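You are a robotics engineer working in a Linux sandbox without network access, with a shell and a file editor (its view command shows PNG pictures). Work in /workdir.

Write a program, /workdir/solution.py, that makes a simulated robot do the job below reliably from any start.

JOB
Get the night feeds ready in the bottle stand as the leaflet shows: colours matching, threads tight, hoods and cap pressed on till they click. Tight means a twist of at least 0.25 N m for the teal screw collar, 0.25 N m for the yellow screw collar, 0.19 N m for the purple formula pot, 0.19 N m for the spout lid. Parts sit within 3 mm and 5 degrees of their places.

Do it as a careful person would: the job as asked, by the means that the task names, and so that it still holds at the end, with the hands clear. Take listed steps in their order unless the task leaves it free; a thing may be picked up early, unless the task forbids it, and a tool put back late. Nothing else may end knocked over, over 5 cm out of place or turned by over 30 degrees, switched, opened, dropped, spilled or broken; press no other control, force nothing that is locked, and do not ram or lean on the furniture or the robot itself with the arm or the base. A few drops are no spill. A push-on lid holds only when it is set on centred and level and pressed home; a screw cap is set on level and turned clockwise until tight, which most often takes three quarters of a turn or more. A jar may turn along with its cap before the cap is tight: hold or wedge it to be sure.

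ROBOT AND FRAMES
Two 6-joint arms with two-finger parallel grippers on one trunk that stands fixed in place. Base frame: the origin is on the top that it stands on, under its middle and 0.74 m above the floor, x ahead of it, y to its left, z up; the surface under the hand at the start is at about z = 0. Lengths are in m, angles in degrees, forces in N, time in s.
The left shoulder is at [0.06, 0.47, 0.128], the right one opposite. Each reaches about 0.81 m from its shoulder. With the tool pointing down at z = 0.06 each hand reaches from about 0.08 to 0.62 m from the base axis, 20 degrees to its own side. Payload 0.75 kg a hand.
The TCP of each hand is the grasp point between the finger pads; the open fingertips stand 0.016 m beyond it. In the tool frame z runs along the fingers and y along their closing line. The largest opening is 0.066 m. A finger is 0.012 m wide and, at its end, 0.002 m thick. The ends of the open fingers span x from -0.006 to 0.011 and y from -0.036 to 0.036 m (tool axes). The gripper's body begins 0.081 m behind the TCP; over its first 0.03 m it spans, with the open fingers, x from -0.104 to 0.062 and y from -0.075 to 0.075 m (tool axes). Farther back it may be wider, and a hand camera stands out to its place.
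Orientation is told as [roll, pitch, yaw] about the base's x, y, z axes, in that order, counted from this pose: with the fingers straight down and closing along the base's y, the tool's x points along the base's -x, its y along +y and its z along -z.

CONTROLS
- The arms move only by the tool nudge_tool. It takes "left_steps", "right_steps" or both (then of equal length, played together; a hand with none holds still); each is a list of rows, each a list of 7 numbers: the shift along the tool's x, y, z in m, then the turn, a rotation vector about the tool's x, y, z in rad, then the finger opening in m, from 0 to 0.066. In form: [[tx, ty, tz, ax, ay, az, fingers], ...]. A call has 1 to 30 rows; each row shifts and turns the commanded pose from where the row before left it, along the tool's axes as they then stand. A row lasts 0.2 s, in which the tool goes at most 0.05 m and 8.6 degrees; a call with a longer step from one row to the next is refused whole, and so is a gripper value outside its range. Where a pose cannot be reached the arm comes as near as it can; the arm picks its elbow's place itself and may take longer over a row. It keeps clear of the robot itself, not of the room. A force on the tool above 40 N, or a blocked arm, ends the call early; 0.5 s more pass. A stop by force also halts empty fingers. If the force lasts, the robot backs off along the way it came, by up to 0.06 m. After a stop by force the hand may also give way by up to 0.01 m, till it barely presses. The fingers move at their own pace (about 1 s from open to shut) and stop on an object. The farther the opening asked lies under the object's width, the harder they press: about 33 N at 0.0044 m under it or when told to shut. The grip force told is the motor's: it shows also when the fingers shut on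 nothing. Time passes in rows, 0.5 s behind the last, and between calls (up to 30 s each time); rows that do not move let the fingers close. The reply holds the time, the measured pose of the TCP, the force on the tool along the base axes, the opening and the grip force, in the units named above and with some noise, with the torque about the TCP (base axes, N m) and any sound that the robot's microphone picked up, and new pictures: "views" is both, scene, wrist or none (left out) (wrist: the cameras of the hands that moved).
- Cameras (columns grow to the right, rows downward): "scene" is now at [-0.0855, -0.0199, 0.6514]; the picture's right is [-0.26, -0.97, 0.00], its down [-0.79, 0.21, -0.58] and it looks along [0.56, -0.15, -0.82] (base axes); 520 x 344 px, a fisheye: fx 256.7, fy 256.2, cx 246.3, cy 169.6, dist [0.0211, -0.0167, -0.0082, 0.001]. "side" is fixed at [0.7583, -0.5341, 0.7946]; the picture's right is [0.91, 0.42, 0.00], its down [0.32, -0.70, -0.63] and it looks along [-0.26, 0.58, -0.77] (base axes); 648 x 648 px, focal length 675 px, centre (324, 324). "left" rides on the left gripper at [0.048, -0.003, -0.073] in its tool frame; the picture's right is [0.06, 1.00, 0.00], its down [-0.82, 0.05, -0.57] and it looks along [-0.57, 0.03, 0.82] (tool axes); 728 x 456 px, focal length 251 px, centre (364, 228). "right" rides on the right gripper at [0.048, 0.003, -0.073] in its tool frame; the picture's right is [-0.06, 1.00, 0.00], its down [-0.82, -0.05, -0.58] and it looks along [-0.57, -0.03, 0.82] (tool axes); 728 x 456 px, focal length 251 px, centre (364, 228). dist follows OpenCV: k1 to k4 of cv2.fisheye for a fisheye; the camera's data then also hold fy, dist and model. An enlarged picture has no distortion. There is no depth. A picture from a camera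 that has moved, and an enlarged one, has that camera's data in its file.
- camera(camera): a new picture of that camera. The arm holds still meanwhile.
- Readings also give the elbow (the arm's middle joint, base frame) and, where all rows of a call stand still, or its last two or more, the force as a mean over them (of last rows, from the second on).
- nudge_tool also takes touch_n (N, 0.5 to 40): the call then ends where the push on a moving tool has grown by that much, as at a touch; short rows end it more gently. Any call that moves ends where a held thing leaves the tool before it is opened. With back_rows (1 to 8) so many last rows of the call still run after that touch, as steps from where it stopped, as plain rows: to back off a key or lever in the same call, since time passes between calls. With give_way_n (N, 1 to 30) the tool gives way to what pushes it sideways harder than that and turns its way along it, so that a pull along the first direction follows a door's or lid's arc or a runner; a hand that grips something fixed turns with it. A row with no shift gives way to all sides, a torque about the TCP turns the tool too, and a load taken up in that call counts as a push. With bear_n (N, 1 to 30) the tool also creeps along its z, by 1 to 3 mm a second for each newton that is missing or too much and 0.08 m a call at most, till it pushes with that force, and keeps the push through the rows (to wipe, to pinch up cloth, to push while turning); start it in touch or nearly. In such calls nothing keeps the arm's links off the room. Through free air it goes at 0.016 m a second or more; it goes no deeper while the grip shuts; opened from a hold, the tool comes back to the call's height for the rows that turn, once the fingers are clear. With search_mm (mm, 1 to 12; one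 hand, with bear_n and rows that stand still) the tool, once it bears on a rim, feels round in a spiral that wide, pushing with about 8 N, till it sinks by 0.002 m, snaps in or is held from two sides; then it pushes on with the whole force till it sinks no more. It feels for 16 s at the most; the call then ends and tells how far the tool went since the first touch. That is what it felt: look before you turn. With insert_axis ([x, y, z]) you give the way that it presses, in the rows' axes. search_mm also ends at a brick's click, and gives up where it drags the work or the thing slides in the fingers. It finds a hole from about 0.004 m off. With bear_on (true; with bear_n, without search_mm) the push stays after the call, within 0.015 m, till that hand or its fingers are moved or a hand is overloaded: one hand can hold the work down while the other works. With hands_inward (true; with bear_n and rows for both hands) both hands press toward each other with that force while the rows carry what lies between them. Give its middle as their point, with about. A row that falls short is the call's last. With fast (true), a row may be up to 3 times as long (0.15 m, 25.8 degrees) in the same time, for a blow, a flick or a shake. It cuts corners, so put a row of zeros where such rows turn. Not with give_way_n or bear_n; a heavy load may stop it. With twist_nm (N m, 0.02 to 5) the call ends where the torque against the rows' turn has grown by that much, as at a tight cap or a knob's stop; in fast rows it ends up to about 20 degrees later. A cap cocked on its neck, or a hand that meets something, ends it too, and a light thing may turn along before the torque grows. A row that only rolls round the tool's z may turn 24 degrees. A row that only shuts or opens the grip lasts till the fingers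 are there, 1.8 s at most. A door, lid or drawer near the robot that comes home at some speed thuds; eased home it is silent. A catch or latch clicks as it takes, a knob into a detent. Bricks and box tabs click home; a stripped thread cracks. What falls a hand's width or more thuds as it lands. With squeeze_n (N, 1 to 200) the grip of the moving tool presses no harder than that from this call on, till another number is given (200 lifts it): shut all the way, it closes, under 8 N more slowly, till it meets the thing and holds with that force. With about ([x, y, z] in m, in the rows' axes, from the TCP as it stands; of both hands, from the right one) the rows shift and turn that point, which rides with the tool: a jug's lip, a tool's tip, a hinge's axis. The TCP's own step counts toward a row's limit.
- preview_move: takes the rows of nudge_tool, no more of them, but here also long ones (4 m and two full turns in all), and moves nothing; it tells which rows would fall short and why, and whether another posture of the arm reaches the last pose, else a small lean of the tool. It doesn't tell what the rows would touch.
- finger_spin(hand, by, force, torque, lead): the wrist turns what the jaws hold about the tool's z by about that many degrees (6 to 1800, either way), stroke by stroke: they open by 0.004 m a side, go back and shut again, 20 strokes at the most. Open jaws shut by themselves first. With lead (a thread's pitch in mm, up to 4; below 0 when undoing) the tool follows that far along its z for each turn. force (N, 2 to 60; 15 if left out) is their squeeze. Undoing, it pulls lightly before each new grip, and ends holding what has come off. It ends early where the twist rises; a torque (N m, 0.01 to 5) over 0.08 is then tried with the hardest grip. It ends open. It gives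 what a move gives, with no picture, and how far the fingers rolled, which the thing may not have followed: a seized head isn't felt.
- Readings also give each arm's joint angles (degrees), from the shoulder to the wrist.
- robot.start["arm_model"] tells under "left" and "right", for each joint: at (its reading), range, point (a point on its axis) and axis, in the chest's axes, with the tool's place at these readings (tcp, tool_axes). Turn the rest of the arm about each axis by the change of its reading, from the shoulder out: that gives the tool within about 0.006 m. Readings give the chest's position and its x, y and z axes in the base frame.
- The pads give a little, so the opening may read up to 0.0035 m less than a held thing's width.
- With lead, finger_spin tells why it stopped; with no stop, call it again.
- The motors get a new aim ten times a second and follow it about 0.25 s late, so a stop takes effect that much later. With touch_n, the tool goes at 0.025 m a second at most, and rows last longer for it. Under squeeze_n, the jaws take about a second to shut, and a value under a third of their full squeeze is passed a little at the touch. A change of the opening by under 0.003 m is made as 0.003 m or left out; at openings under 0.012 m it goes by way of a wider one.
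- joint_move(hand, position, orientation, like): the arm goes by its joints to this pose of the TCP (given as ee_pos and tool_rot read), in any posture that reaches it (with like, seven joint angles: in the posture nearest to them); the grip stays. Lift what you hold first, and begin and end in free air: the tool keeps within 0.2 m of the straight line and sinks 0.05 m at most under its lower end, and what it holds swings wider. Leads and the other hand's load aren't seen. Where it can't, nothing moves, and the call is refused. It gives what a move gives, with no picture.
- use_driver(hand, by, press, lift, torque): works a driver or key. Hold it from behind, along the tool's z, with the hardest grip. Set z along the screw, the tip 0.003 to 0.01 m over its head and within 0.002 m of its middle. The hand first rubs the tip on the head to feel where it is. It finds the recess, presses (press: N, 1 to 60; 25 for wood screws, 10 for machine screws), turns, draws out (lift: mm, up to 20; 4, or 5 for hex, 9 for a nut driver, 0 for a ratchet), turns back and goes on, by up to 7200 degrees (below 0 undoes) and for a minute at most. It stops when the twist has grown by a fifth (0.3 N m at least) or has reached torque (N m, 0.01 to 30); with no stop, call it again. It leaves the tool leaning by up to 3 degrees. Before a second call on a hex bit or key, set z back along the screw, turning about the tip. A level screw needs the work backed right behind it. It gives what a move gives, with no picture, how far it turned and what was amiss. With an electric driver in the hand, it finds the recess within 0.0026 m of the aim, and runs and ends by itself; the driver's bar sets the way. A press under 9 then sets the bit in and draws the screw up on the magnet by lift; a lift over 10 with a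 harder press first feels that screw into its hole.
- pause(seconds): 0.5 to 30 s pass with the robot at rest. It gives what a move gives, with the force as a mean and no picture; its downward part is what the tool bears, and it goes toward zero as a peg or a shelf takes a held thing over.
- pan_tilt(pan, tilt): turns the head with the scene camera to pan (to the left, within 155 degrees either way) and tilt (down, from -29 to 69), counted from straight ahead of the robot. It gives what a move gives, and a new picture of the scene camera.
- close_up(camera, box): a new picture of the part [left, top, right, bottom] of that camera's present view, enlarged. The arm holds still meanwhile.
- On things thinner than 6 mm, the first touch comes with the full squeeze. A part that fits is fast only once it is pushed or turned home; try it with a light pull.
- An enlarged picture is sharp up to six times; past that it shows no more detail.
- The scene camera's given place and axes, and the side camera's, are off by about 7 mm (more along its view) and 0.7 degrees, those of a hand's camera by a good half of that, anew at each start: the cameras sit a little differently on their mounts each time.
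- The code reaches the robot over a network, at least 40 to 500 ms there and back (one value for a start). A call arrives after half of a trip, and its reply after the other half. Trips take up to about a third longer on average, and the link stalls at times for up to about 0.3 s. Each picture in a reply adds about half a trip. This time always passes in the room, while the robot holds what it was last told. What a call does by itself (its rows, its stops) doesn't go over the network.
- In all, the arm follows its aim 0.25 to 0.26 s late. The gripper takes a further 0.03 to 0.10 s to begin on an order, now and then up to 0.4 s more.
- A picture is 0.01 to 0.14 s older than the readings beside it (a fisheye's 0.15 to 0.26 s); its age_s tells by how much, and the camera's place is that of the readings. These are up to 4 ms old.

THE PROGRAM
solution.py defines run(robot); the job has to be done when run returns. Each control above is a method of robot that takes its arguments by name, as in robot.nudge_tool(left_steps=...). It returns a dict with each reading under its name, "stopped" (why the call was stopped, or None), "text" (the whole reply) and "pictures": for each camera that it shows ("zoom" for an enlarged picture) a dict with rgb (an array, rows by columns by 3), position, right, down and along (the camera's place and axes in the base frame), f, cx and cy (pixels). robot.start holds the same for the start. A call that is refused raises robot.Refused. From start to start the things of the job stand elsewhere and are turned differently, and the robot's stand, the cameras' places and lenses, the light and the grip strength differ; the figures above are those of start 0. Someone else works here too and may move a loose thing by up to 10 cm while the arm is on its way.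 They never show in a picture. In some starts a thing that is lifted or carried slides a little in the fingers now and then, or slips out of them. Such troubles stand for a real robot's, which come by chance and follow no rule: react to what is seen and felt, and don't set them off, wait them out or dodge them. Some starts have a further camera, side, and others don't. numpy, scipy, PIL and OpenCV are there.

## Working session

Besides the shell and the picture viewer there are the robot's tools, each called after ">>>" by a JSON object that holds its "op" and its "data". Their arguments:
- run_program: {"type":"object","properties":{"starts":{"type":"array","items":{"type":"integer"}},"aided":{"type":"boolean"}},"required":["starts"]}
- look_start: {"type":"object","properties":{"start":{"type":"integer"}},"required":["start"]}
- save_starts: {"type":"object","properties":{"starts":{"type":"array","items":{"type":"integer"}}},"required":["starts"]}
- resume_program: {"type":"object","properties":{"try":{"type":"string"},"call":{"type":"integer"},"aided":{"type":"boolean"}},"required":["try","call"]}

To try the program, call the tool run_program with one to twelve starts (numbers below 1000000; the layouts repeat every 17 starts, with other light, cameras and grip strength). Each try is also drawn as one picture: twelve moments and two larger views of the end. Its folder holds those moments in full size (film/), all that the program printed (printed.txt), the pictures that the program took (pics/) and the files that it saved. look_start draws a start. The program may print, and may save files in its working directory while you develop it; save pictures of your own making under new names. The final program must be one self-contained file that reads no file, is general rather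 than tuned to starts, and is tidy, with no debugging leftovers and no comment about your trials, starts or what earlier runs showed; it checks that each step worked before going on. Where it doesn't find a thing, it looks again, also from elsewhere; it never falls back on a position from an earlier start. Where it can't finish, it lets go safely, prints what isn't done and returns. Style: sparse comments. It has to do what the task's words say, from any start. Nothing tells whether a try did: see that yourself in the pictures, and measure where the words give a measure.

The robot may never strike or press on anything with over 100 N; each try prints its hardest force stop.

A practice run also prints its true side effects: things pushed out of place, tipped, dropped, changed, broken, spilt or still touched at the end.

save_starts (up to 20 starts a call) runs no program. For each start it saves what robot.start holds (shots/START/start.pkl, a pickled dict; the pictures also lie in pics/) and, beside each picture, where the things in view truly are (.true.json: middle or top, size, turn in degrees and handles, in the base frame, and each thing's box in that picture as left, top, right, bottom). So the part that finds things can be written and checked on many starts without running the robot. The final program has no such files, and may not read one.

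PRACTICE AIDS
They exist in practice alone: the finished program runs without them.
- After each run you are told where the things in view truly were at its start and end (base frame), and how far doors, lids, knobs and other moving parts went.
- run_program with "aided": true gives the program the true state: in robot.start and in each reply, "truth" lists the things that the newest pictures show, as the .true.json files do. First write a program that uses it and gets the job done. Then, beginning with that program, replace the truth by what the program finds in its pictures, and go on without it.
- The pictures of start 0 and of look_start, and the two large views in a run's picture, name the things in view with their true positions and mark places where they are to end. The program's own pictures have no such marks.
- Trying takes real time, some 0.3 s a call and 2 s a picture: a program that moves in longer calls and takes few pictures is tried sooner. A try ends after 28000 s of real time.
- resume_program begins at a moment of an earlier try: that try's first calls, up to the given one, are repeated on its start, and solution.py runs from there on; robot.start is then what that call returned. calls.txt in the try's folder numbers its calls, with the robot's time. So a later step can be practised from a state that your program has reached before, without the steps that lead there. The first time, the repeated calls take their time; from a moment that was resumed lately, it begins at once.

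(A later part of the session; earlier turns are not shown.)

View /workdir/runs/026_start2/pics/010_zoom.png

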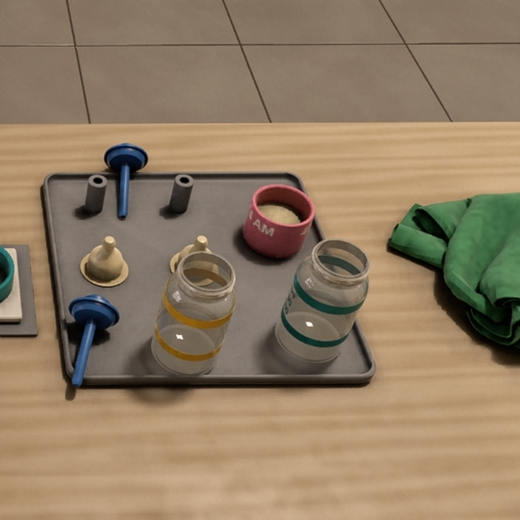

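```bash
cd /workdir && for d in runs/026_start[134] runs/025*; do echo $d; grep -h "PLAN\|grip .*squeeze_n': \(25\|15\|3\)}" $d/notes.txt | awk '/PLAN/{p=$4" "$5" "$6" "$7" "$8} /grip/{print "   ",p,$4,$(NF-1),$NF}' | paste -sd'|' | sed 's/  */ /g'; done; sed -n '/^ 374/,/^ 392/p' runs/026_start1/notes.txt | cut -c1-220
```

```text
runs/026_start1
 yellow bottle right 30 w40 0.031 0.0408 22.5| yellow bottle left 35 w40 0.031 0.042 23.4| yellow bottle left 35 w40 0.031 0.042 23.0| blue vent right 35 w23 0.013999999999999999 0.0215 14.5| cream teat right 30 w31 0.0218 0.029 1.9| yellow collar left 25 w55 0.0464 0.0532 22.1| yellow bottle left 35 w55 0.0464 0.0545 22.3| yellow hood left 25 w56 0.047 0.0495 18.5| yellow hood left 15 w56 0.047 0.0505 18.9| pink base pot right 35 0.045 0.0515 22.0| pink base pot right 35 0.045 0.0525 22.4| purple top pot left 20 0.045 0.0525 22.0| white lid left 25 w21 0.011800000000000001 0.0198 22.2| pink base pot left 40 0.011800000000000001 0.0187 22.9| orange cap left 25 w28 0.019 0.027 22.3
runs/026_start3
 teal bottle right 35 w40 0.031 0.0407 23.0| yellow bottle right 35 w40 0.031 0.0414 22.7| yellow bottle right 35 w40 0.031 0.0417 22.9| yellow bottle left 25 w40 0.031 0.0416 22.9| yellow bottle left 35 w40 0.031 0.0416 22.8| blue vent right 35 w23 0.013999999999999999 0.0216 12.5| blue vent right 75 w23 0.013999999999999999 0.0216 12.8| cream teat right 30 w31 0.0218 0.0272 11.0| cream teat right 25 w31 0.0218 0.0291 1.1| yellow collar left 30 w55 0.0464 0.0532 22.8| yellow bottle left 35 w55 0.0464 0.055 22.9| teal bottle right 40 w54 0.045 0.0512 22.9| teal collar left 30 w55 0.0464 0.0545 22.8| teal bottle right 40 w55 0.0464 0.0533 22.0| teal bottle right 30 w55 0.0464 0.0542 23.2| teal hood left 45 w56 0.047 0.0517 15.9| yellow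 hood left 35 w56 0.047 0.0517 16.6| pink base pot right 35 0.045 0.0524 23.4| purple top pot left 25 0.045 0.0524 22.9| white lid left 30 w21 0.011800000000000001 0.0197 22.0| pink base pot left 40 0.011800000000000001 0.02 22.9| orange cap left 25 w28 0.019 0.0267 23.1
runs/026_start4
 teal bottle right 35 w40 0.031 0.0413 22.6| yellow bottle right 30 w40 0.031 0.0414 22.5| yellow bottle left 35 w40 0.031 0.0419 22.7| yellow bottle left 35 w40 0.031 0.0419 23.0| blue vent right 35 w23 0.013999999999999999 0.0211 15.2| blue vent right 65 w23 0.013999999999999999 0.0213 15.8| cream teat right 35 w31 0.0218 0.0285 2.1| cream teat right 25 w31 0.0218 0.027 9.0| yellow collar left 30 w55 0.0464 0.0531 22.4| yellow bottle left 35 w55 0.0464 0.0546 22.5| teal bottle right 35 w54 0.045 0.0515 21.7| teal collar left 30 w55 0.0464 0.0544 22.7| teal bottle right 35 w55 0.0464 0.0539 22.5| teal hood left 50 w56 0.047 0.0514 19.4| yellow hood left 35 w56 0.047 0.0509 21.1| pink base pot right 30 0.045 0.0518 22.3| purple top pot left 25 0.045 0.0525 22.1| white lid left 30 w21 0.011800000000000001 0.02 21.9| pink base pot left 45 0.011800000000000001 0.019 21.8| orange cap left 45 w28 0.019 0.0266 22.4
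runs/025_start0
 teal bottle right 30 w40 0.031 0.0418 22.1| yellow bottle right 30 w40 0.031 0.041 22.1| yellow bottle left 35 w40 0.031 0.0414 22.4| yellow bottle left 35 w40 0.031 0.0414 22.7| blue vent right 35 w23 0.013999999999999999 0.0212 12.2| blue vent right 65 w23 0.013999999999999999 0.0212 15.8| cream teat right 25 w31 0.0218 0.027 9.0| cream teat right 20 w31 0.0218 0.0284 6.6| yellow collar left 30 w55 0.0464 0.0533 22.2| yellow bottle left 35 w54 0.045 0.0526 22.7| teal bottle right 35 w54 0.045 0.0522 22.3| teal collar left 30 w55 0.0464 0.0544 22.1| teal bottle right 35 w55 0.0464 0.054 22.5| teal hood left 50 w56 0.047 0.0511 19.6| yellow hood left 35 w56 0.047 0.0511 19.3| pink base pot right 35 0.045 0.0515 22.1| purple top pot left 25 0.045 0.0526 22.7| white lid left 30 w21 0.011800000000000001 0.0198 21.9| pink base pot right 30 0.045 0.0529 22.3| pink base pot left 30 0.045 0.0526 22.6
runs/025_start15
 teal bottle right 35 w40 0.031 0.0409 22.9| yellow bottle right 30 w40 0.031 0.0416 22.9| yellow bottle left 35 w40 0.031 0.0409 22.8| yellow bottle left 35 w40 0.031 0.0409 22.8| yellow bottle left 60 w40 0.031 0.0314 0.0| pink base pot right 35 0.045 0.0525 22.5| purple top pot left 25 0.045 0.0531 22.5| white lid left 25 w21 0.011800000000000001 0.0201 22.8| pink base pot left 35 0.011800000000000001 0.0198 22.5| pink base pot left 25 0.011800000000000001 0.0195 22.9| orange cap left 35 w28 0.019 0.0264 23.0
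 374  686.6   look bottle s0.79/110 t0.0 true[509, 135, 62] err[0.0 1.3 0.1] T0 y-67 | ring s0.82/52 t0.2 [508.0 136.4 21.9] 
 374  686.6 SITS yellow bottle [0.9 -0.0 -0.0] 0.2
 374  686.6 SNAP yellow-hood-0
 374  686.6 PLAN yellow hood left 25 w56   21.0
 377  692.4   look hood s0.76/126 t0.1 true[424, 328, 31] err[-0.3 1.8 0.5] T0 y0 | collar s0.85/54 t0.1 true[509, 135, 109] err[0.2 1.4 0.5] T0 y-30 
 378  695.2   glide 30.7 left [1.4 -0.5 0.5] f [1.4 0.5 3.5]
 379  695.2   look hood s0.76/158 t0.1 true[424, 328, 31] err[-0.4 1.8 0.6] T0 y0 | collar s0.84/55 t0.1 true[509, 135, 109] err[0.2 1.4 0.5] T0 y-30 
 380  698.2   glide 29.5 left [0.7 -1.2 2.3] f [-2.0 1.7 2.1]
 381  698.2   look hood s0.73/187 t0.1 true[424, 328, 31] err[-0.5 1.8 0.5] T0 y0 | collar s0.84/44 t0.0 true[509, 135, 109] err[0.2 1.4 0.5] T0 y-30 
 382  700.5   trim [0.3 -1.6 2.8] [-0.5 -0.0 0.1] -> [1.4 0.7 0.9] [0.1 -0.2 0.2] [ 0 -1  0 -1  1  1]
 383  701.8   trim [1.4 0.7 0.9] [0.1 -0.2 0.2] -> [0.6 -0.3 0.4] [-0.2 -0.0 -0.1] [ 0 -1  0  1 -1 -1]
 384  703.4   grip 0.047 {'squeeze_n': 25} 0.0495 18.5
 384  703.4 SETBACK ('yellow', 'hood') the fingers did not close on the yellow hood
 384  703.4 SNAP rec384
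 385  704.5   grip 0.066 {} 0.0655 0.0
 391  713.0 RECOVERED astray [] seats [('yellow bottle', 'yellow ring')]
 391  713.0     bottle UNSEEN s0.82/36 t0.1 true[509, 135, 62] err[0.1 1.3 0.0] T0 y-67 | hood UNSEEN s0.83/77 t0.1 true[424, 329, 31] err[-0.4 0.8 0.6] T0 y0
 391  713.0 SNAP yellow-hood-1
 391  713.0 PLAN yellow hood left 15 w56   22.0
 394  721.4   look hood s0.83/133 t0.1 true[424, 329, 31] err[-0.3 0.8 0.6] T0 y0 | collar s0.84/59 t0.1 true[509, 135, 109] err[0.2 1.4 0.5] T0 y-30 
 395  724.3   glide 30.0 left [0.2 -2.3 -0.6] f [1.1 0.6 3.3]
 396  724.3   look hood s0.81/157 t0.1 true[424, 329, 31] err[-0.3 0.9 0.5] T0 y0 | collar s0.85/77 t0.1 true[509, 135, 109] err[0.2 1.4 0.5] T0 y-30 
 397  727.4   glide 31.0 left [-0.7 -0.5 -0.5] f [1.4 0.1 3.1]
 398  727.4   look hood s0.79/201 t0.1 true[424, 329, 31] err[-0.3 0.9 0.5] T0 y0 | collar UNSEEN s0.86/12 t0.1 true[509, 135, 109] err[0.2 1.4 0.5] T0 y-30 
 399  729.8   grip 0.047 {'squeeze_n': 25} 0.0505 18.9
 400  731.8   glide 30.0 left [-0.5 1.2 -0.1] f [0.2 1.0 -5.1]
 401  731.8   look hood s0.53/143 t1.6 true[425, 327, 61] err[0.0 0.2 0.3] T0 y0 | collar s0.84/74 t0.1 true[509, 135, 109] err[0.2 1.4 0.6] T0 y-30 
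 404  737.9   look hood s0.64/129 t1.0 true[508, 134, 191] err[2.3 1.1 0.1] T1 y37 | collar s0.68/73 t0.1 true[509, 135, 109] err[0.2 1.4 0.6] T0 y-30 
 405  740.1   trim [-1.5 1.5 1.6] [0.6 0.9 -0.0] -> [-0.4 0.6 0.1] [0.3 0.7 -0.1] [ 0  0 -1  1  1 -1]
 406  742.5   glide 41.6 left [0.5 -1.5 1.7] f [1.8 -1.9 3.7]
 407  742.5   look hood s0.85/119 t1.2 true[507, 138, 147] err[-0.0 1.5 0.5] T1 y38 | collar s0.83/45 t0.1 true[509, 135, 109] err[0.2 1.4 0.6] T0 y-30 
 408  742.5   watch hood s0.83/40 t1.2 true[507, 138, 146] err[0.2 1.2 1.3] T1 y38 | collar s0.85/42 t0.1 true[509, 135, 109] err[0.2 1.3 0.6] T0 y-30 
 409  745.8   trim [1.6 -2.6 3.8] [0.7 1.1 -0.0] -> [1.3 -0.2 2.7] [0.3 0.1 0.1] [ 0  1 -1 -1  1 -1]
 410  747.1   trim [1.3 -0.2 2.7] [0.3 0.1 0.1] -> [-0.5 -0.3 -2.7] [0.3 0.5 0.0] [ 0  0 -1  1  1 -1]
 411  748.5   trim [-0.5 -0.3 -2.7] [0.3 0.5 0.0] -> [0.3 -0.6 -0.8] [0.2 0.2 0.1] [ 0  1  0 -1  1 -1]
 412  750.4   glide 14.5 left [-0.2 1.1 -2.7] f [-0.3 1.4 7.6]
 413  750.4   look hood s0.85/117 t0.3 true[510, 134, 139] err[-0.4 1.8 0.4] T0 y38 | collar s0.84/44 t0.2 true[509, 134, 109] err[0.3 2.1 0.6] T0 y-30 
 414  752.3   grip 0.066 {} 0.066 0.0
 415  752.3   look hood s0.85/163 t0.7 true[509, 135, 139] err[0.0 1.3 0.2] T0 y38 | collar s0.84/43 t0.2 true[509, 135, 109] err[0.4 1.0 0.6] T0 y-30 
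 416  755.3   glide 60.0 left [1.5 0.2 0.7] f [0.4 -0.5 -4.5]
 417  755.3   look hood s0.85/101 t0.9 true[509, 135, 139] err[0.1 1.3 0.1] T0 y38 | collar s0.82/28 t0.2 true[509, 135, 109] err[0.3 1.0 0.6] T0 y-30 
 417  755.3 SITS yellow hood [0.1 0.1 12.0] 1.1
 417  755.3 PRESS yellow hood
 420  759.3   look hood s0.85/84 t0.2 true[509, 135, 139] err[0.4 1.1 0.0] T0 y38 | bottle s0.52/20 t0.1 true[509, 135, 62] err[0.1 0.9 0.1] T0 y-67 
 421  762.0   glide 28.7 left [-1.7 0.9 2.0] f [-8.4 4.9 -2.9]
 422  762.0   look hood s0.85/102 t0.3 true[509, 135, 139] err[0.4 1.1 0.0] T0 y38 | bottle UNSEEN s0.34/10 t0.1 true[509, 135, 62] err[0.2 0.9 0.1] T0 y-67 
 423  764.6   glide 27.0 left [0.7 1.5 -0.6] f [-6.7 5.8 -1.8]
 424  764.6   look hood s0.85/110 t0.3 true[509, 135, 139] err[0.5 1.0 0.0] T0 y38 | bottle UNSEEN s0.00/0 t0.1 true[509, 135, 62] err[0.1 0.9 0.1] T0 y-67 
 425  767.3   stroke 0 off [1.3 -1.0 -4.4] f [3.4 -3.8 10.6] 0.01 0.03 0.0
 426  769.0   stroke 0 off [-4.1 3.7 0.4] f [5.8 -5.5 10.8] 0.06 0.01 0.0
 427  770.8   stroke 0 off [-0.2 1.4 -1.0] f [-5.3 2.0 16.5] 0.05 0.02 0.0
 428  772.6    TEXT None ['heard: snap']
 428  772.6   stroke 0 off [-0.6 1.4 -0.3] f [-6.4 2.9 20.9] -0.1 0.04 0.0
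 430  776.1   glide 24.3 left [0.9 -0.4 1.6] f [0.4 -0.8 -4.7]
 431  776.1   look hood s0.84/115 t0.4 true[508, 136, 138] err[1.4 0.1 -0.3] T0 y38 | bottle UNSEEN s0.00/0 t0.1 true[508, 136, 62] err[1.1 -0.1 0.1] T0 y-67 
 431  776.1 SNAP pink-bench-0
 431  776.1 PLAN pink base pot right 35 w54   20.0
 436  791.9   look pot s0.73/142 t0.3 true[567, -310, 25] err[0.5 0.8 -0.8] T0 y90 
 437  794.1   glide 28.5 left [1.2 -0.1 2.5] f [16.2 9.4 -1.3]
 438  794.1   look pot s0.79/175 t0.3 true[567, -310, 25] err[0.5 0.7 -0.8] T0 y90 
 439  796.8   glide 28.7 left [0.5 -0.4 -0.8] f [1.9 1.4 3.4]
 440  796.8   look pot s0.81/208 t0.3 true[567, -310, 25] err[0.5 0.7 -0.7] T0 y90 
 441  798.8   grip 0.045 {'squeeze_n': 25} 0.0515 22.0
 442  800.8   glide 30.0 left [2.0 0.4 2.3] f [-0.3 0.8 -5.5]
 443  800.8   look pot s0.78/155 t1.0 true[565, -310, 53] err[0.5 0.2 -0.9] T1 y90 
 445  805.2    TEXT stopped in row 8 (right hand): the held thing left the tool; the commanded pose is now the measured one ['stopped in row 8 (right hand): the held thing left the tool; the commanded pose is now the mea
 445  805.2 SETBACK ('pink', 'bench') the right arm stopped in row 8 (right hand): the held thing left the tool
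 445  805.2 SNAP rec445
 446  806.4   grip 0.066 {} 0.0658 0.0
 452  814.1 RECOVERED astray [] seats [('yellow bottle', 'yellow ring')]
 452  814.1     pot s0.81/93 t0.0 true[562, -294, 25] err[-0.2 1.5 -0.1] T0 y106 | pot UNSEEN s0.80/90 t0.1 true[432, 408, 29] err[0.1 1.6 -0.2] T0 y90
 452  814.1 SNAP pink-bench-1
 452  814.1 PLAN pink base pot right 35 w54   22.0
 455  825.6   look pot s0.83/141 t0.0 true[562, -294, 25] err[0.2 1.4 -0.2] T0 y106 
 456  828.4   glide 31.8 left [-0.9 1.1 -1.4] f [0.8 -0.6 3.3]
 457  828.4   look pot s0.84/168 t0.0 true[562, -294, 25] err[0.3 1.4 -0.2] T0 y106 
 458  830.8   trim [-1.2 2.5 -1.1] [0.5 0.1 -0.2] -> [0.4 -0.1 -1.8] [-0.3 0.0 -0.4] [ 0  0  1  1 -1 -1]
 459  832.9   glide 31.5 left [1.8 -0.3 1.0] f [1.8 -0.4 2.8]
 460  832.9   look pot s0.81/206 t0.0 true[562, -294, 25] err[0.4 1.3 -0.2] T0 y106 
 461  835.1   trim [1.6 1.1 1.9] [0.2 0.2 -0.4] -> [1.3 -0.9 1.2] [-0.4 0.3 0.3] [ 0  0  0  1 -1  1]
 462  836.4   trim [1.3 -0.9 1.2] [-0.4 0.3 0.3] -> [1.1 1.7 2.4] [0.4 0.2 0.5] [ 0  0 -1 -1  1  1]
 463  838.0   trim [1.1 1.7 2.4] [0.4 0.2 0.5] -> [-1.6 0.1 -1.6] [0.0 0.3 0.8] [ 0  0 -1  1  1  1]
 464  839.4   trim [-1.6 0.1 -1.6] [0.0 0.3 0.8] -> [0.3 1.9 -0.2] [0.9 -0.0 0.4] [ 1  0  0 -1  1  1]
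 465  840.9   grip 0.045 {'squeeze_n': 25} 0.0525 22.4
 466  842.9   glide 30.0 left [-0.9 0.0 0.7] f [-0.1 -0.3 -5.8]
 467  842.9   look pot s0.78/158 t1.0 true[563, -294, 55] err[1.3 1.2 -1.1] T1 y106 
 470  850.2   look pot s0.78/159 t0.7 true[362, 17, 50] err[0.3 1.2 -0.0] T0 y114 
 471  852.4   trim [-2.3 2.0 1.0] [0.7 0.1 0.0] -> [0.5 -1.0 -1.0] [0.0 -0.1 -0.7] [ 0  0  0  1  1 -1]
 472  854.4   glide 26.0 left [-0.4 -1.0 0.1] f [0.5 1.8 3.4]
 473  854.4   look pot s0.76/159 t0.5 true[361, 18, 26] err[-0.1 2.5 -1.3] T0 y115 
 474  856.5   trim [-0.9 -0.3 1.3] [0.4 -0.2 -0.0] -> [1.4 -0.3 0.5] [0.3 -0.3 -0.8] [-1  0  0  1  1 -1]
 475  857.9   trim [1.4 -0.3 0.5] [0.3 -0.3 -0.8] -> [-2.1 1.2 1.0] [0.6 0.3 -0.5] [ 0  0  0 -1 -1  1]
 476  859.2   trim [-2.1 1.2 1.0] [0.6 0.3 -0.5] -> [0.7 -0.5 0.3] [0.2 -0.2 -0.9] [ 0  0  0  1  1 -1]
 477  860.8   glide 6.8 left [-0.6 0.2 -2.3] f [0.5 1.2 4.2]
 478  860.8   look pot s0.76/159 t0.0 true[361, 17, 21] err[0.3 2.0 -0.7] T1 y116 
 479  862.5   grip 0.066 {} 0.0658 0.1
 480  862.5   look pot s0.71/200 t0.0 true[361, 17, 21] err[0.1 1.9 -0.2] T0 y116 
 481  865.5   glide 60.0 left [-0.7 0.8 -0.2] f [7.3 7.8 -2.8]
 482  865.5   look pot s0.76/141 t0.0 true[361, 17, 21] err[0.2 1.8 -0.3] T0 y116 
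 482  865.5 SNAP pink-toppot-0
 482  865.5 PLAN purple top pot left 20 w54   22.0
 487  879.2   look pot s0.82/136 t0.1 true[432, 408, 29] err[0.1 1.7 -0.2] T0 y90 | pot UNSEEN s0.76/141 t0.0 true[361, 17, 21] err[0.2 1.8 -0.3] T0 y116 
 488  881.7   glide 31.1 left [0.7 0.8 -1.3] f [0.8 -0.8 3.6]
 489  881.7   look pot s0.83/164 t0.1 true[432, 408, 29] err[0.1 1.7 -0.2] T0 y90 | pot UNSEEN s0.76/141 t0.0 true[361, 17, 21] err[0.2 1.8 -0.3] T0 y116 
 490  884.4   glide 31.0 left [0.2 -0.1 -0.0] f [0.6 -1.7 3.4]
 491  884.4   look pot s0.82/202 t0.2 true[432, 408, 29] err[0.1 1.8 -0.3] T0 y90 | pot UNSEEN s0.76/141 t0.0 true[361, 17, 21] err[0.2 1.9 -0.3] T0 y116 
 492  886.5   grip 0.045 {'squeeze_n': 25} 0.0525 22.0
 493  888.5   glide 30.0 left [0.4 -0.6 1.1] f [-0.2 -0.6 -6.1]
 494  888.5   look pot s0.80/168 t0.1 true[432, 409, 58] err[-0.4 1.8 -0.6] T0 y90 | pot UNSEEN s0.76/141 t0.0 true[361, 17, 21] err[0.2 1.9 -0.3] T0 y116 
 497  896.4   look pot s0.70/161 t0.4 true[361, 19, 89] err[0.6 0.7 0.2] T0 y40 | pot s0.76/97 t0.0 true[361, 17, 21] err[0.4 1.2 -0.1] T0 y116 
 498  898.6   trim [-0.2 -1.7 3.7] [-0.3 0.3 0.0] -> [1.4 -0.9 2.5] [-0.3 -0.0 0.0] [ 0  0 -1 -1  1 -1]
 499  900.4   glide 18.5 left [1.6 -0.1 2.4] f [0.0 -1.4 3.3]
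 500  900.4   look pot s0.68/161 t0.1 true[360, 18, 69] err[0.6 0.5 -0.3] T0 y40 | pot s0.71/90 t0.0 true[361, 17, 21] err[0.5 1.1 -0.1] T0 y116 
 501  900.4   watch pot s0.85/35 t0.1 true[360, 18, 69] err[0.8 0.7 -0.2] T0 y40 | pot s0.78/87 t0.0 true[361, 17, 21] err[0.6 1.3 -0.1] T0 y116 
 502  903.2   trim [0.8 -0.5 3.1] [-0.1 -0.0 -0.0] -> [1.3 -0.4 2.9] [-0.2 -0.1 -0.0] [ 0  0 -1  1  1 -1]
 503  904.8   trim [1.3 -0.4 2.9] [-0.2 -0.1 -0.0] -> [0.2 0.9 -0.0] [-0.0 0.1 0.0] [ 0  0 -1  1  1 -1]
 504  906.5   glide 11.1 left [-1.6 2.8 -2.5] f [0.7 -1.1 6.5]
 505  906.5   look pot s0.67/161 t0.3 true[363, 15, 63] err[0.8 0.8 0.2] T1 y40 | pot s0.70/102 t0.0 true[363, 15, 21] err[-1.0 2.3 -0.1] T1 y116 
 506  908.8   grip 0.066 {} 0.0655 0.1
 507  908.8   look pot s0.68/204 t0.3 true[363, 15, 63] err[0.7 1.0 -0.0] T0 y41 | pot s0.73/106 t0.1 true[363, 15, 21] err[-0.9 2.1 -0.2] T0 y116 
 508  911.8   glide 60.0 left [-1.3 1.2 -0.4] f [0.3 -0.8 -5.0]
< truncated lines 132-271 >
...2 2.6]
 674 1222.5   look lid s0.60/73 t0.2 true[359, 18, 99] err[-0.6 1.7 1.1] T0 y52 | pot s0.77/168 t0.1 true[359, 18, 21] err[-0.6 1.4 0.3] T0 y111 
 675 1224.4   trim [-1.5 -0.6 0.7] [0.2 0.6 -0.0] -> [-0.2 -0.7 -0.1] [0.1 0.3 -0.1] [0 0 0 1 1 1]
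 676 1226.3   grip 0.0 {'squeeze_n': 200} 0.0525 33.3
 677 1227.7   stroke 0 off [-0.2 -0.5 0.0] f [4.4 5.1 3.4] 0.0 -0.11 0.0525
 678 1227.7   look lid s0.60/71 t0.5 true[357, 17, 99] err[0.5 1.5 1.2] T0 y52 | pot s0.80/130 t0.5 true[358, 17, 21] err[-0.3 0.8 0.4] T0 y112 
 681 1235.3   look lid s0.75/116 t0.5 true[357, 17, 99] err[0.3 0.8 1.1] T0 y52 | pot s0.85/34 t0.6 true[357, 17, 21] err[0.8 0.5 0.3] T0 y112 
 682 1237.8   glide 29.0 left [0.4 -0.4 2.8] f [-3.8 7.9 -0.2]
 683 1237.8   look lid s0.84/140 t0.6 true[357, 16, 99] err[0.3 1.6 1.3] T0 y52 | pot s0.78/46 t0.7 true[357, 17, 21] err[0.9 0.5 0.3] T0 y112 
 684 1240.5   glide 27.8 left [0.8 -0.4 1.5] f [-4.9 8.6 -0.1]
 685 1240.5   look lid s0.71/168 t0.6 true[357, 16, 99] err[0.2 1.5 1.3] T1 y52 | pot s0.71/40 t0.7 true[357, 16, 21] err[1.0 1.5 0.3] T1 y112 
 686 1242.5   trim [0.7 -1.0 1.8] [0.1 -0.5 -0.0] -> [-0.4 0.4 0.3] [0.3 -0.3 0.3] [ 0  0 -1  1 -1  1]
 687 1244.3   grip 0.0 {'squeeze_n': 200} 0.0525 32.5
 688 1246.1   stroke -14 off [-0.6 0.9 0.2] f [5.1 -9.4 1.6] 0.14 -0.12 0.0525
 689 1248.3   stroke -16 off [-0.3 0.5 -0.2] f [4.1 -8.8 -0.5] 0.08 -0.07 0.0525
 690 1250.7   stroke -15 off [0.2 -0.4 -0.5] f [-6.0 3.8 4.4] 0.14 0.0 0.0525
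 691 1252.8   stroke -15 off [-0.1 -0.1 0.0] f [-5.8 3.2 5.1] 0.14 0.0 0.0522
 692 1254.8   stroke -15 off [0.2 -0.3 -0.2] f [-6.8 3.2 5.9] 0.14 -0.03 0.0525
 693 1256.5   stroke -15 off [0.3 -0.0 0.1] f [-7.7 5.2 6.4] 0.18 0.0 0.0525
 695 1259.2   grip 0.066 {} 0.066 0.1
 697 1264.2   look lid s0.72/170 t1.3 true[356, 16, 99] err[-0.9 1.0 1.6] T0 y-39 | pot s0.76/42 t1.1 true[357, 16, 21] err[-0.2 0.7 0.9] T0 y112 
 698 1266.7   grip 0.0 {'squeeze_n': 200} 0.0525 32.9
 699 1268.5   stroke -14 off [-0.3 1.3 -0.1] f [4.9 -9.7 1.9] 0.14 -0.1 0.0525
 700 1270.7   stroke -15 off [0.3 0.4 -0.2] f [4.9 -9.5 2.5] 0.14 -0.08 0.0525
 701 1273.0   stroke -15 off [0.1 -0.3 -0.3] f [-5.2 5.0 4.8] 0.11 -0.04 0.0525
 702 1275.2   stroke -15 off [0.3 -0.2 -0.1] f [-5.9 4.1 3.4] 0.18 -0.01 0.0525
 703 1277.1   stroke -15 off [0.7 -0.3 -0.2] f [-8.2 6.6 6.8] 0.14 -0.02 0.0525
 704 1278.9   stroke -15 off [-0.6 0.5 0.1] f [-7.0 3.5 7.1] 0.15 0.06 0.0525
 706 1281.4   grip 0.066 {} 0.066 0.1
 708 1286.3   look lid s0.77/170 t1.4 true[356, 16, 98] err[-1.7 0.8 2.1] T0 y-130 | pot s0.74/22 t1.1 true[356, 16, 21] err[-0.0 0.6 0.6] T0 y111 
 709 1288.8   grip 0.0 {'squeeze_n': 200} 0.0525 33.0
 710 1290.6   stroke -15 off [-0.1 1.8 -0.0] f [4.1 -9.7 1.1] 0.11 -0.02 0.0525
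 711 1292.8   stroke -15 off [0.4 0.9 -0.5] f [4.8 -10.2 2.5] 0.11 -0.05 0.0525
 712 1295.1   stroke -15 off [0.9 -0.6 -0.0] f [-4.5 4.7 5.1] 0.15 0.04 0.0525
 713 1297.2   stroke -15 off [0.6 0.4 -0.1] f [-4.8 2.4 3.2] 0.17 0.05 0.0525
 714 1299.2   stroke -15 off [0.6 0.2 -0.1] f [-5.6 3.1 5.6] 0.15 0.03 0.0525
 715 1301.0   stroke -15 off [0.5 -0.1 0.0] f [-6.7 3.8 6.8] 0.18 0.03 0.0525
 717 1303.5   grip 0.066 {} 0.066 0.0
 719 1308.4   look lid s0.73/170 t1.4 true[355, 16, 98] err[-1.1 0.9 1.6] T0 y139 | pot s0.71/48 t1.1 true[356, 16, 21] err[-0.3 0.6 0.5] T0 y110 
 720 1310.5   trim [-0.9 -0.5 1.8] [0.1 0.2 0.1] -> [0.2 0.4 0.7] [0.3 -0.3 -0.1] [ 0  0 -1 -1  1  1]
 721 1312.1   grip 0.0 {'squeeze_n': 200} 0.0525 33.1
 722 1313.9   stroke -14 off [0.2 1.3 -0.2] f [3.9 -8.4 2.4] 0.13 -0.05 0.0525
 723 1316.0   stroke -15 off [0.3 0.9 0.1] f [6.3 -11.9 1.4] 0.1 -0.02 0.0525
 724 1318.3   stroke -15 off [0.2 -0.3 -0.4] f [-4.3 4.1 4.0] 0.11 0.02 0.0525
 725 1320.5   stroke -15 off [0.4 -0.1 0.1] f [-5.3 4.4 6.3] 0.16 -0.03 0.0525
 726 1322.5   stroke -15 off [0.6 0.2 -0.4] f [-5.5 3.8 6.5] 0.16 -0.05 0.0525
 727 1324.2   stroke -15 off [0.1 -0.1 -0.0] f [-6.4 4.2 5.3] 0.19 0.02 0.0525
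 729 1326.7   grip 0.066 {} 0.066 0.0
 731 1331.7   look lid s0.73/170 t1.4 true[355, 16, 97] err[-0.8 0.7 1.8] T0 y49 | pot s0.68/39 t1.0 true[356, 16, 21] err[-0.1 0.5 0.7] T0 y110 
 732 1334.2   grip 0.0 {'squeeze_n': 200} 0.0525 33.0
 733 1336.0   stroke -15 off [0.4 2.0 0.1] f [4.3 -8.0 1.4] 0.03 -0.07 0.0525
 734 1338.1   stroke -15 off [0.3 0.2 -0.1] f [4.5 -8.8 1.7] 0.14 -0.05 0.0525
 735 1340.5   stroke -15 off [0.6 -0.6 -0.5] f [-5.2 5.7 4.9] 0.08 -0.03 0.0525
 736 1342.7   stroke -15 off [0.3 0.4 -0.1] f [-6.0 5.1 4.8] 0.12 -0.02 0.0525
 737 1344.6   stroke -15 off [0.5 0.3 -0.1] f [-6.1 4.5 7.2] 0.13 -0.02 0.0525
 738 1346.4   stroke -15 off [0.3 0.2 0.1] f [-6.2 3.0 6.8] 0.18 0.04 0.0525
 740 1348.9   grip 0.066 {} 0.066 0.1
 742 1353.9   look lid s0.71/170 t1.3 true[355, 16, 97] err[-1.0 1.2 1.0] T0 y-42 | pot s0.76/42 t0.9 true[355, 16, 21] err[0.5 0.9 0.7] T0 y108 
 743 1356.4   grip 0.0 {'squeeze_n': 200} 0.0525 33.7
 744 1358.2   stroke -15 off [0.5 1.5 0.4] f [3.8 -8.0 0.9] 0.11 -0.03 0.0525
 745 1360.4   stroke -15 off [-0.1 0.2 -0.6] f [5.6 -10.6 2.0] 0.09 -0.04 0.0525
 746 1362.7   stroke -15 off [0.2 -0.2 -0.1] f [-3.5 2.1 4.2] 0.07 0.0 0.0525
 747 1364.9   stroke -15 off [0.2 -0.3 -0.2] f [-5.4 5.5 4.8] 0.11 0.04 0.0525
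 748 1366.9   stroke -15 off [-0.1 0.3 -0.0] f [-5.2 2.4 6.3] 0.16 0.04 0.0525
 749 1368.7   stroke -15 off [-0.1 0.4 0.1] f [-6.4 2.8 6.4] 0.18 0.08 0.0525
 751 1371.2   grip 0.066 {} 0.066 0.1
 753 1376.2   look lid s0.72/170 t1.3 true[355, 16, 96] err[-1.1 1.3 1.4] T0 y-133 | pot s0.77/50 t1.0 true[355, 16, 21] err[0.5 1.1 0.9] T0 y108 
 754 1378.3   trim [0.9 -1.8 0.8] [0.0 0.0 -0.2] -> [-0.3 1.3 -0.5] [0.5 0.6 0.5] [ 0  0  0  1 -1  1]
 755 1379.9   grip 0.0 {'squeeze_n': 200} 0.0525 33.2
 756 1381.7   stroke -14 off [-0.1 2.0 0.2] f [4.5 -9.7 1.7] 0.15 -0.06 0.0525
 757 1383.8   stroke -15 off [0.4 0.3 -0.2] f [5.1 -9.6 2.8] 0.12 -0.03 0.0525
 758 1386.2   stroke -16 off [-0.1 -0.3 -0.5] f [-5.9 5.2 4.9] 0.14 0.05 0.0525
 759 1388.3   stroke -15 off [0.4 -0.0 -0.1] f [-5.9 5.3 6.6] 0.14 -0.04 0.0525
 760 1390.3   stroke -15 off [0.4 0.1 -0.1] f [-6.6 3.5 4.6] 0.2 0.03 0.0525
 761 1392.0   stroke -15 off [0.2 0.3 -0.0] f [-6.0 4.4 6.4] 0.18 0.01 0.0525
 763 1394.6   grip 0.066 {} 0.066 0.0
 765 1399.5   look lid s0.66/166 t1.2 true[354, 17, 96] err[-0.3 0.6 0.6] T0 y136 | pot s0.77/47 t0.9 true[355, 17, 21] err[0.1 0.4 0.8] T0 y108 
 766 1401.6   trim [1.1 -1.1 1.5] [0.2 0.1 -0.2] -> [0.1 0.3 0.5] [0.3 0.4 0.1] [ 0  0 -1  1  1  1]
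 767 1403.2   grip 0.0 {'squeeze_n': 200} 0.0525 32.7
 768 1405.0   stroke -14 off [-0.9 2.2 0.5] f [3.7 -7.4 2.8] 0.18 -0.08 0.0522
 769 1407.2   stroke -15 off [0.4 0.3 -0.2] f [4.6 -9.4 2.1] 0.17 -0.08 0.0522
 770 1409.5   stroke -15 off [0.8 -0.0 -0.5] f [-6.0 5.5 5.6] 0.16 -0.09 0.0522
 771 1411.1   stroke -4 off [0.7 0.0 0.1] f [-4.6 6.2 5.6] 0.17 -0.07 0.0522
 772 1412.6   stroke -4 off [0.1 0.0 -0.2] f [-4.9 4.3 4.5] 0.16 -0.02 0.0522
 773 1414.0   stroke -4 off [0.1 0.1 -0.0] f [-5.0 5.2 4.9] 0.1 -0.04 0.0522
 774 1415.3   stroke -4 off [0.1 0.2 -0.0] f [-5.5 4.6 5.1] 0.26 -0.04 0.0522
 775 1416.6   stroke -4 off [0.6 0.1 0.1] f [-6.6 5.3 6.4] 0.35 -0.18 0.0522
 776 1418.1   stroke -4 off [0.3 0.0 -0.0] f [-6.1 3.7 6.4] 0.49 -0.29 0.0522
 777 1419.5   stroke -4 off [0.3 0.2 -0.1] f [-5.9 3.2 5.7] 0.44 -0.26 0.0522
 778 1420.8   stroke -4 off [0.3 -0.3 0.1] f [-5.5 4.0 5.5] 0.5 -0.25 0.0522
 779 1422.2   stroke -4 off [0.4 0.0 -0.0] f [-5.4 3.3 6.0] 0.48 -0.26 0.0522
 780 1423.5   stroke -4 off [-0.0 0.3 0.0] f [-6.4 3.3 5.8] 0.47 -0.33 0.0522
 782 1426.0   grip 0.066 {} 0.066 0.0
 783 1426.0   look lid s0.78/151 t1.0 true[355, 16, 95] err[0.2 1.3 0.5] T0 y48 | pot s0.73/46 t0.6 true[355, 16, 21] err[1.0 0.9 0.9] T0 y106 
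 784 1429.1   glide 60.0 left [0.5 0.8 -0.6] f [1.2 -1.6 -3.8]
 785 1429.1   look lid s0.83/103 t0.9 true[355, 16, 95] err[0.2 1.3 0.4] T0 y48 | pot s0.80/41 t0.5 true[356, 16, 21] err[-0.1 1.0 0.9] T0 y106 
 786 1430.9   grip 0.066 {} 0.0655 0.1
 787 1430.9   look lid s0.59/75 t0.3 true[356, 16, 95] err[0.3 1.6 0.5] T0 y48 | pot s0.74/168 t0.0 true[356, 16, 21] err[0.2 1.6 0.5] T0 y106 
 788 1433.9   glide 60.0 left [-3.6 1.2 1.0] f [9.9 7.5 -4.7]
 789 1433.9   look lid s0.73/99 t0.2 true[356, 16, 95] err[-0.1 1.5 0.4] T0 y48 | pot s0.83/106 t0.1 true[356, 16, 21] err[-0.1 1.6 0.4] T0 y106 
 789 1433.9 SNAP pink-ring-0
 789 1433.9 PLAN pink base pot left 40 w21   22.0
 794 1449.5   look pot s0.72/17 t0.1 true[356, 16, 21] err[-0.2 1.5 0.4] T0 y106 | ring s0.75/94 t0.4 [508.4 50.9 21.8] 
 795 1452.0   glide 29.5 left [-2.1 -0.3 0.6] f [-5.1 7.2 -1.5]
 796 1452.0   look pot UNSEEN s0.78/12 t0.1 true[356, 16, 21] err[-0.3 1.5 0.4] T0 y106 | ring s0.75/103 t0.4 [508.5 50.9 21.8] 
 797 1454.2   trim [-2.8 -0.5 1.0] [-0.2 0.4 0.1] -> [0.7 1.1 0.4] [0.1 -0.4 0.7] [ 0  0  0 -1  1  1]
 798 1456.3   glide 29.2 left [0.2 -0.6 1.7] f [-4.6 7.9 -0.3]
 799 1456.3   look pot UNSEEN s0.78/10 t0.1 true[356, 16, 21] err[-0.3 1.5 0.4] T0 y106 | ring s0.79/91 t0.4 [508.5 50.9 21.8] 
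 800 1458.3   trim [-0.9 -0.9 2.0] [-0.1 0.0 0.3] -> [0.1 0.5 -1.4] [-0.2 -0.1 0.7] [ 0  0 -1 -1  1  1]
 801 1460.1   grip 0.011800000000000001 {'squeeze_n': 25} 0.0187 22.9
 802 1462.0   glide 30.0 left [0.1 -2.0 4.9] f [0.4 0.0 -6.6]
 803 1462.0   look pot UNSEEN s0.00/9 t0.7 true[356, 18, 47] err[0.1 1.9 -0.0] T0 y101 | ring s0.78/69 t0.4 [508.5 50.9 21.8] 
 806 1467.8   look pot UNSEEN s0.00/11 t0.3 true[509, 50, 62] err[0.2 1.5 -0.3] T1 y165 | ring UNSEEN s0.00/0 t0.3 [508.5 50.9 21.8] 
 807 1470.2   glide 4.3 left [0.4 0.0 3.1] f [10.6 -12.2 0.3]
 808 1470.2   look pot UNSEEN s0.00/11 t0.4 true[507, 51, 54] err[0.1 1.0 0.2] T0 y164 | ring UNSEEN s0.00/0 t0.3 [508.4 50.9 21.8] 
 809 1470.2   watch pot s0.74/37 t0.4 true[507, 51, 54] err[0.6 1.0 0.2] T0 y164 | ring s0.73/79 t0.3 [508.5 50.8 21.8] 
 810 1473.3   trim [0.9 -1.3 3.3] [-0.4 -0.1 -0.0] -> [1.6 0.5 1.8] [0.0 -0.2 -0.1] [ 0 -1  0  1 -1 -1]
 811 1474.6   trim [1.6 0.5 1.8] [0.0 -0.2 -0.1] -> [1.7 0.6 1.4] [0.1 -0.2 -0.1] [ 0 -1  0  1 -1 -1]
 812 1476.0   trim [1.7 0.6 1.4] [0.1 -0.2 -0.1] -> [2.1 -0.3 4.8] [-0.1 -0.3 0.0] [ 0  0  0  1 -1 -1]
 813 1477.6   trim [2.1 -0.3 4.8] [-0.1 -0.3 0.0] -> [1.6 0.4 1.9] [0.1 -0.2 -0.2] [ 0  0 -1  1  1 -1]
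 814 1478.9   trim [1.6 0.4 1.9] [0.1 -0.2 -0.2] -> [1.3 0.6 1.5] [0.1 -0.1 -0.2] [ 0  0 -1  1  1 -1]
 815 1480.3   trim [1.3 0.6 1.5] [0.1 -0.1 -0.2] -> [0.9 1.3 1.1] [0.3 -0.1 -0.0] [ 0  0  0  1  1 -1]
 816 1482.1   glide 9.0 left [0.7 -1.1 2.0] f [0.4 -0.8 2.5]
 817 1484.1   glide 14.6 left [-0.5 1.0 -2.3] f [1.6 -1.2 5.1]
 818 1484.1   look pot UNSEEN s0.00/4 t0.8 true[509, 50, 33] err[1.0 0.3 -0.3] T1 y164 | ring UNSEEN s0.00/8 t0.3 [508.5 50.8 21.8] 
 819 1486.2   grip 0.0408 {} 0.0408 0.0
 820 1486.2   look pot UNSEEN s0.00/9 t0.0 true[509, 50, 33] err[0.2 1.0 0.2] T0 y164 | ring UNSEEN s0.00/9 t0.3 [508.5 50.8 21.8] 
 821 1489.3   glide 60.0 left [-0.4 -0.6 1.6] f [7.6 -8.9 0.1]
 822 1489.3   look pot UNSEEN s0.00/20 t0.0 true[509, 50, 33] err[0.2 1.0 0.2] T0 y164 | ring UNSEEN s0.86/14 t0.3 [508.5 50.8 21.8] 
 822 1489.3 SITS pink base pot [0.6 0.2 0.2] 0.3
 822 1489.3 SNAP pink-cap-0
 822 1489.3 PLAN orange cap left 25 w28   20.0
 825 1495.9   look cap s0.84/57 t0.0 true[501, 288, 12] err[0.8 1.1 0.1] T0 y0 | lid UNSEEN s0.76/90 t0.2 true[509, 50, 107] err[0.3 1.0 0.7] T0 y106 
 826 1498.3   glide 28.2 left [-1.9 1.5 -2.2] f [-6.9 3.5 1.3]
 827 1498.3   look cap s0.83/67 t0.0 true[501, 288, 12] err[0.8 1.1 0.1] T0 y0 | lid UNSEEN s0.76/90 t0.2 true[509, 50, 107] err[0.3 1.0 0.7] T0 y106 
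 828 1501.0   glide 31.1 left [-1.0 0.4 -3.3] f [-7.0 2.9 1.5]
 829 1501.0   look cap s0.81/86 t0.0 true[501, 288, 12] err[0.8 1.1 0.1] T0 y0 | lid UNSEEN s0.76/90 t0.2 true[509, 50, 107] err[0.3 1.0 0.7] T0 y106 
 830 1503.0   trim [-1.0 0.4 -3.1] [0.3 0.3 0.4] -> [-0.2 -1.0 0.5] [-0.3 -0.3 0.3] [ 0  1  0  1  1 -1]
 831 1504.8   grip 0.019 {'squeeze_n': 25} 0.027 22.3
 832 1506.8   glide 30.0 left [0.2 0.1 -1.1] f [-0.7 0.2 -5.2]
 833 1506.8   look cap s0.87/55 t0.4 true[501, 289, 43] err[0.6 1.3 0.1] T0 y-1 | lid UNSEEN s0.76/90 t0.2 true[509, 50, 107] err[0.3 1.0 0.7] T0 y106 
 836 1517.5   look cap s0.85/59 t1.3 true[508, 52, 148] err[0.2 1.2 1.4] T1 y-82 | lid s0.75/102 t0.3 true[509, 50, 107] err[0.3 1.0 0.7] T0 y106 MISSED purple top pot
 837 1519.7   trim [1.1 -2.5 7.3] [-1.0 -0.2 -0.0] -> [0.2 -0.3 3.3] [-0.5 0.0 -0.3] [ 0  0 -1 -1  1 -1]
 838 1521.5   glide 13.7 left [1.9 -0.1 2.5] f [14.8 -11.9 2.2]
 839 1521.5   look cap s0.86/56 t0.5 true[508, 50, 136] err[0.1 1.3 0.8] T0 y-82 | lid s0.81/97 t0.3 true[509, 50, 107] err[0.3 1.0 0.7] T0 y106 MISSED purple top pot
 840 1521.5   watch cap UNSEEN s0.85/14 t0.5 true[508, 51, 136] err[0.1 0.3 0.8] T0 y-82 | lid s0.74/28 t0.3 true[509, 50, 107] err[0.3 0.9 0.7] T0 y106 MISSED purple top pot
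 841 1524.5   trim [1.1 -0.5 2.9] [-0.3 -0.0 -0.0] -> [0.3 0.1 1.4] [0.2 0.4 -0.2] [ 0 -1  0 -1 -1 -1]
 842 1526.4   glide 13.6 left [0.5 1.0 -1.4] f [3.4 -3.6 6.9]
 843 1526.4   look cap s0.84/41 t0.5 true[509, 49, 125] err[0.9 1.0 0.6] T1 y-82 | lid s0.81/100 t0.3 true[509, 50, 107] err[0.3 1.0 0.6] T0 y106 MISSED purple top pot
 844 1528.3   grip 0.048 {} 0.048 0.0
 845 1528.3   look cap s0.84/92 t0.7 true[509, 50, 126] err[0.8 0.5 -0.3] T0 y-81 | lid s0.80/109 t0.2 true[509, 50, 107] err[0.3 1.0 0.6] T0 y106 MISSED purple top pot
 846 1531.3   glide 60.0 left [0.7 0.5 1.5] f [0.0 -0.8 -4.9]
 847 1531.3   look cap s0.85/58 t0.4 true[509, 50, 126] err[0.9 0.5 -0.1] T0 y-81 | lid s0.69/72 t0.2 true[509, 50, 107] err[0.4 1.0 0.7] T0 y106 MISSED purple top pot
 847 1531.3 SITS orange cap [-0.3 -0.7 29.2] 0.2
 847 1531.3 PRESS orange cap
 850 1535.8   look cap s0.86/53 t0.2 true[509, 50, 126] err[0.7 0.6 0.0] T0 y-81 | pot UNSEEN s0.00/4 t0.0 true[509, 50, 33] err[0.3 0.9 0.3] T0 y164 MISSED purple top pot
 851 1538.2   glide 28.5 left [-0.2 -0.1 0.5] f [-8.1 7.9 -2.2]
 852 1538.2   look cap s0.85/64 t0.2 true[509, 50, 126] err[0.7 0.6 0.0] T0 y-81 | pot UNSEEN s0.00/3 t0.0 true[509, 50, 33] err[0.3 0.9 0.3] T0 y164 MISSED purple top pot
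 853 1541.1   glide 29.3 left [0.0 0.4 0.2] f [-8.3 8.7 -1.6]
 854 1541.1   look cap s0.85/65 t0.2 true[509, 50, 126] err[0.6 0.6 0.0] T0 y-81 | pot UNSEEN s0.00/1 t0.0 true[509, 50, 33] err[0.2 0.9 0.2] T0 y164 MISSED purple top pot
 855 1543.6   stroke 0 off [0.5 -1.0 -3.6] f [5.2 -4.0 9.6] -0.05 0.0 0.0
 856 1545.2   stroke 0 off [-2.0 2.4 -0.1] f [6.7 -6.8 9.2] 0.0 0.01 0.0
 857 1546.9    TEXT None ['heard: snap']
 857 1546.9   stroke 0 off [-0.2 1.3 -1.1] f [0.8 -1.7 18.3] 0.0 0.0 0.0
 859 1550.2   glide 24.4 left [0.4 -0.4 2.3] f [-0.1 -0.6 -4.7]
 860 1550.2   look cap s0.86/56 t0.2 true[508, 50, 124] err[1.5 0.7 0.9] T0 y-81 | pot UNSEEN s0.00/0 t0.0 true[508, 50, 33] err[1.2 0.9 0.3] T0 y165 MISSED purple top pot
 860 1550.2 SNAP rec860
 866 1560.5 RECOVERED astray [] seats [('yellow bottle', 'yellow ring'), ('pink base pot', 'pink ring')]
 866 1560.5     
```

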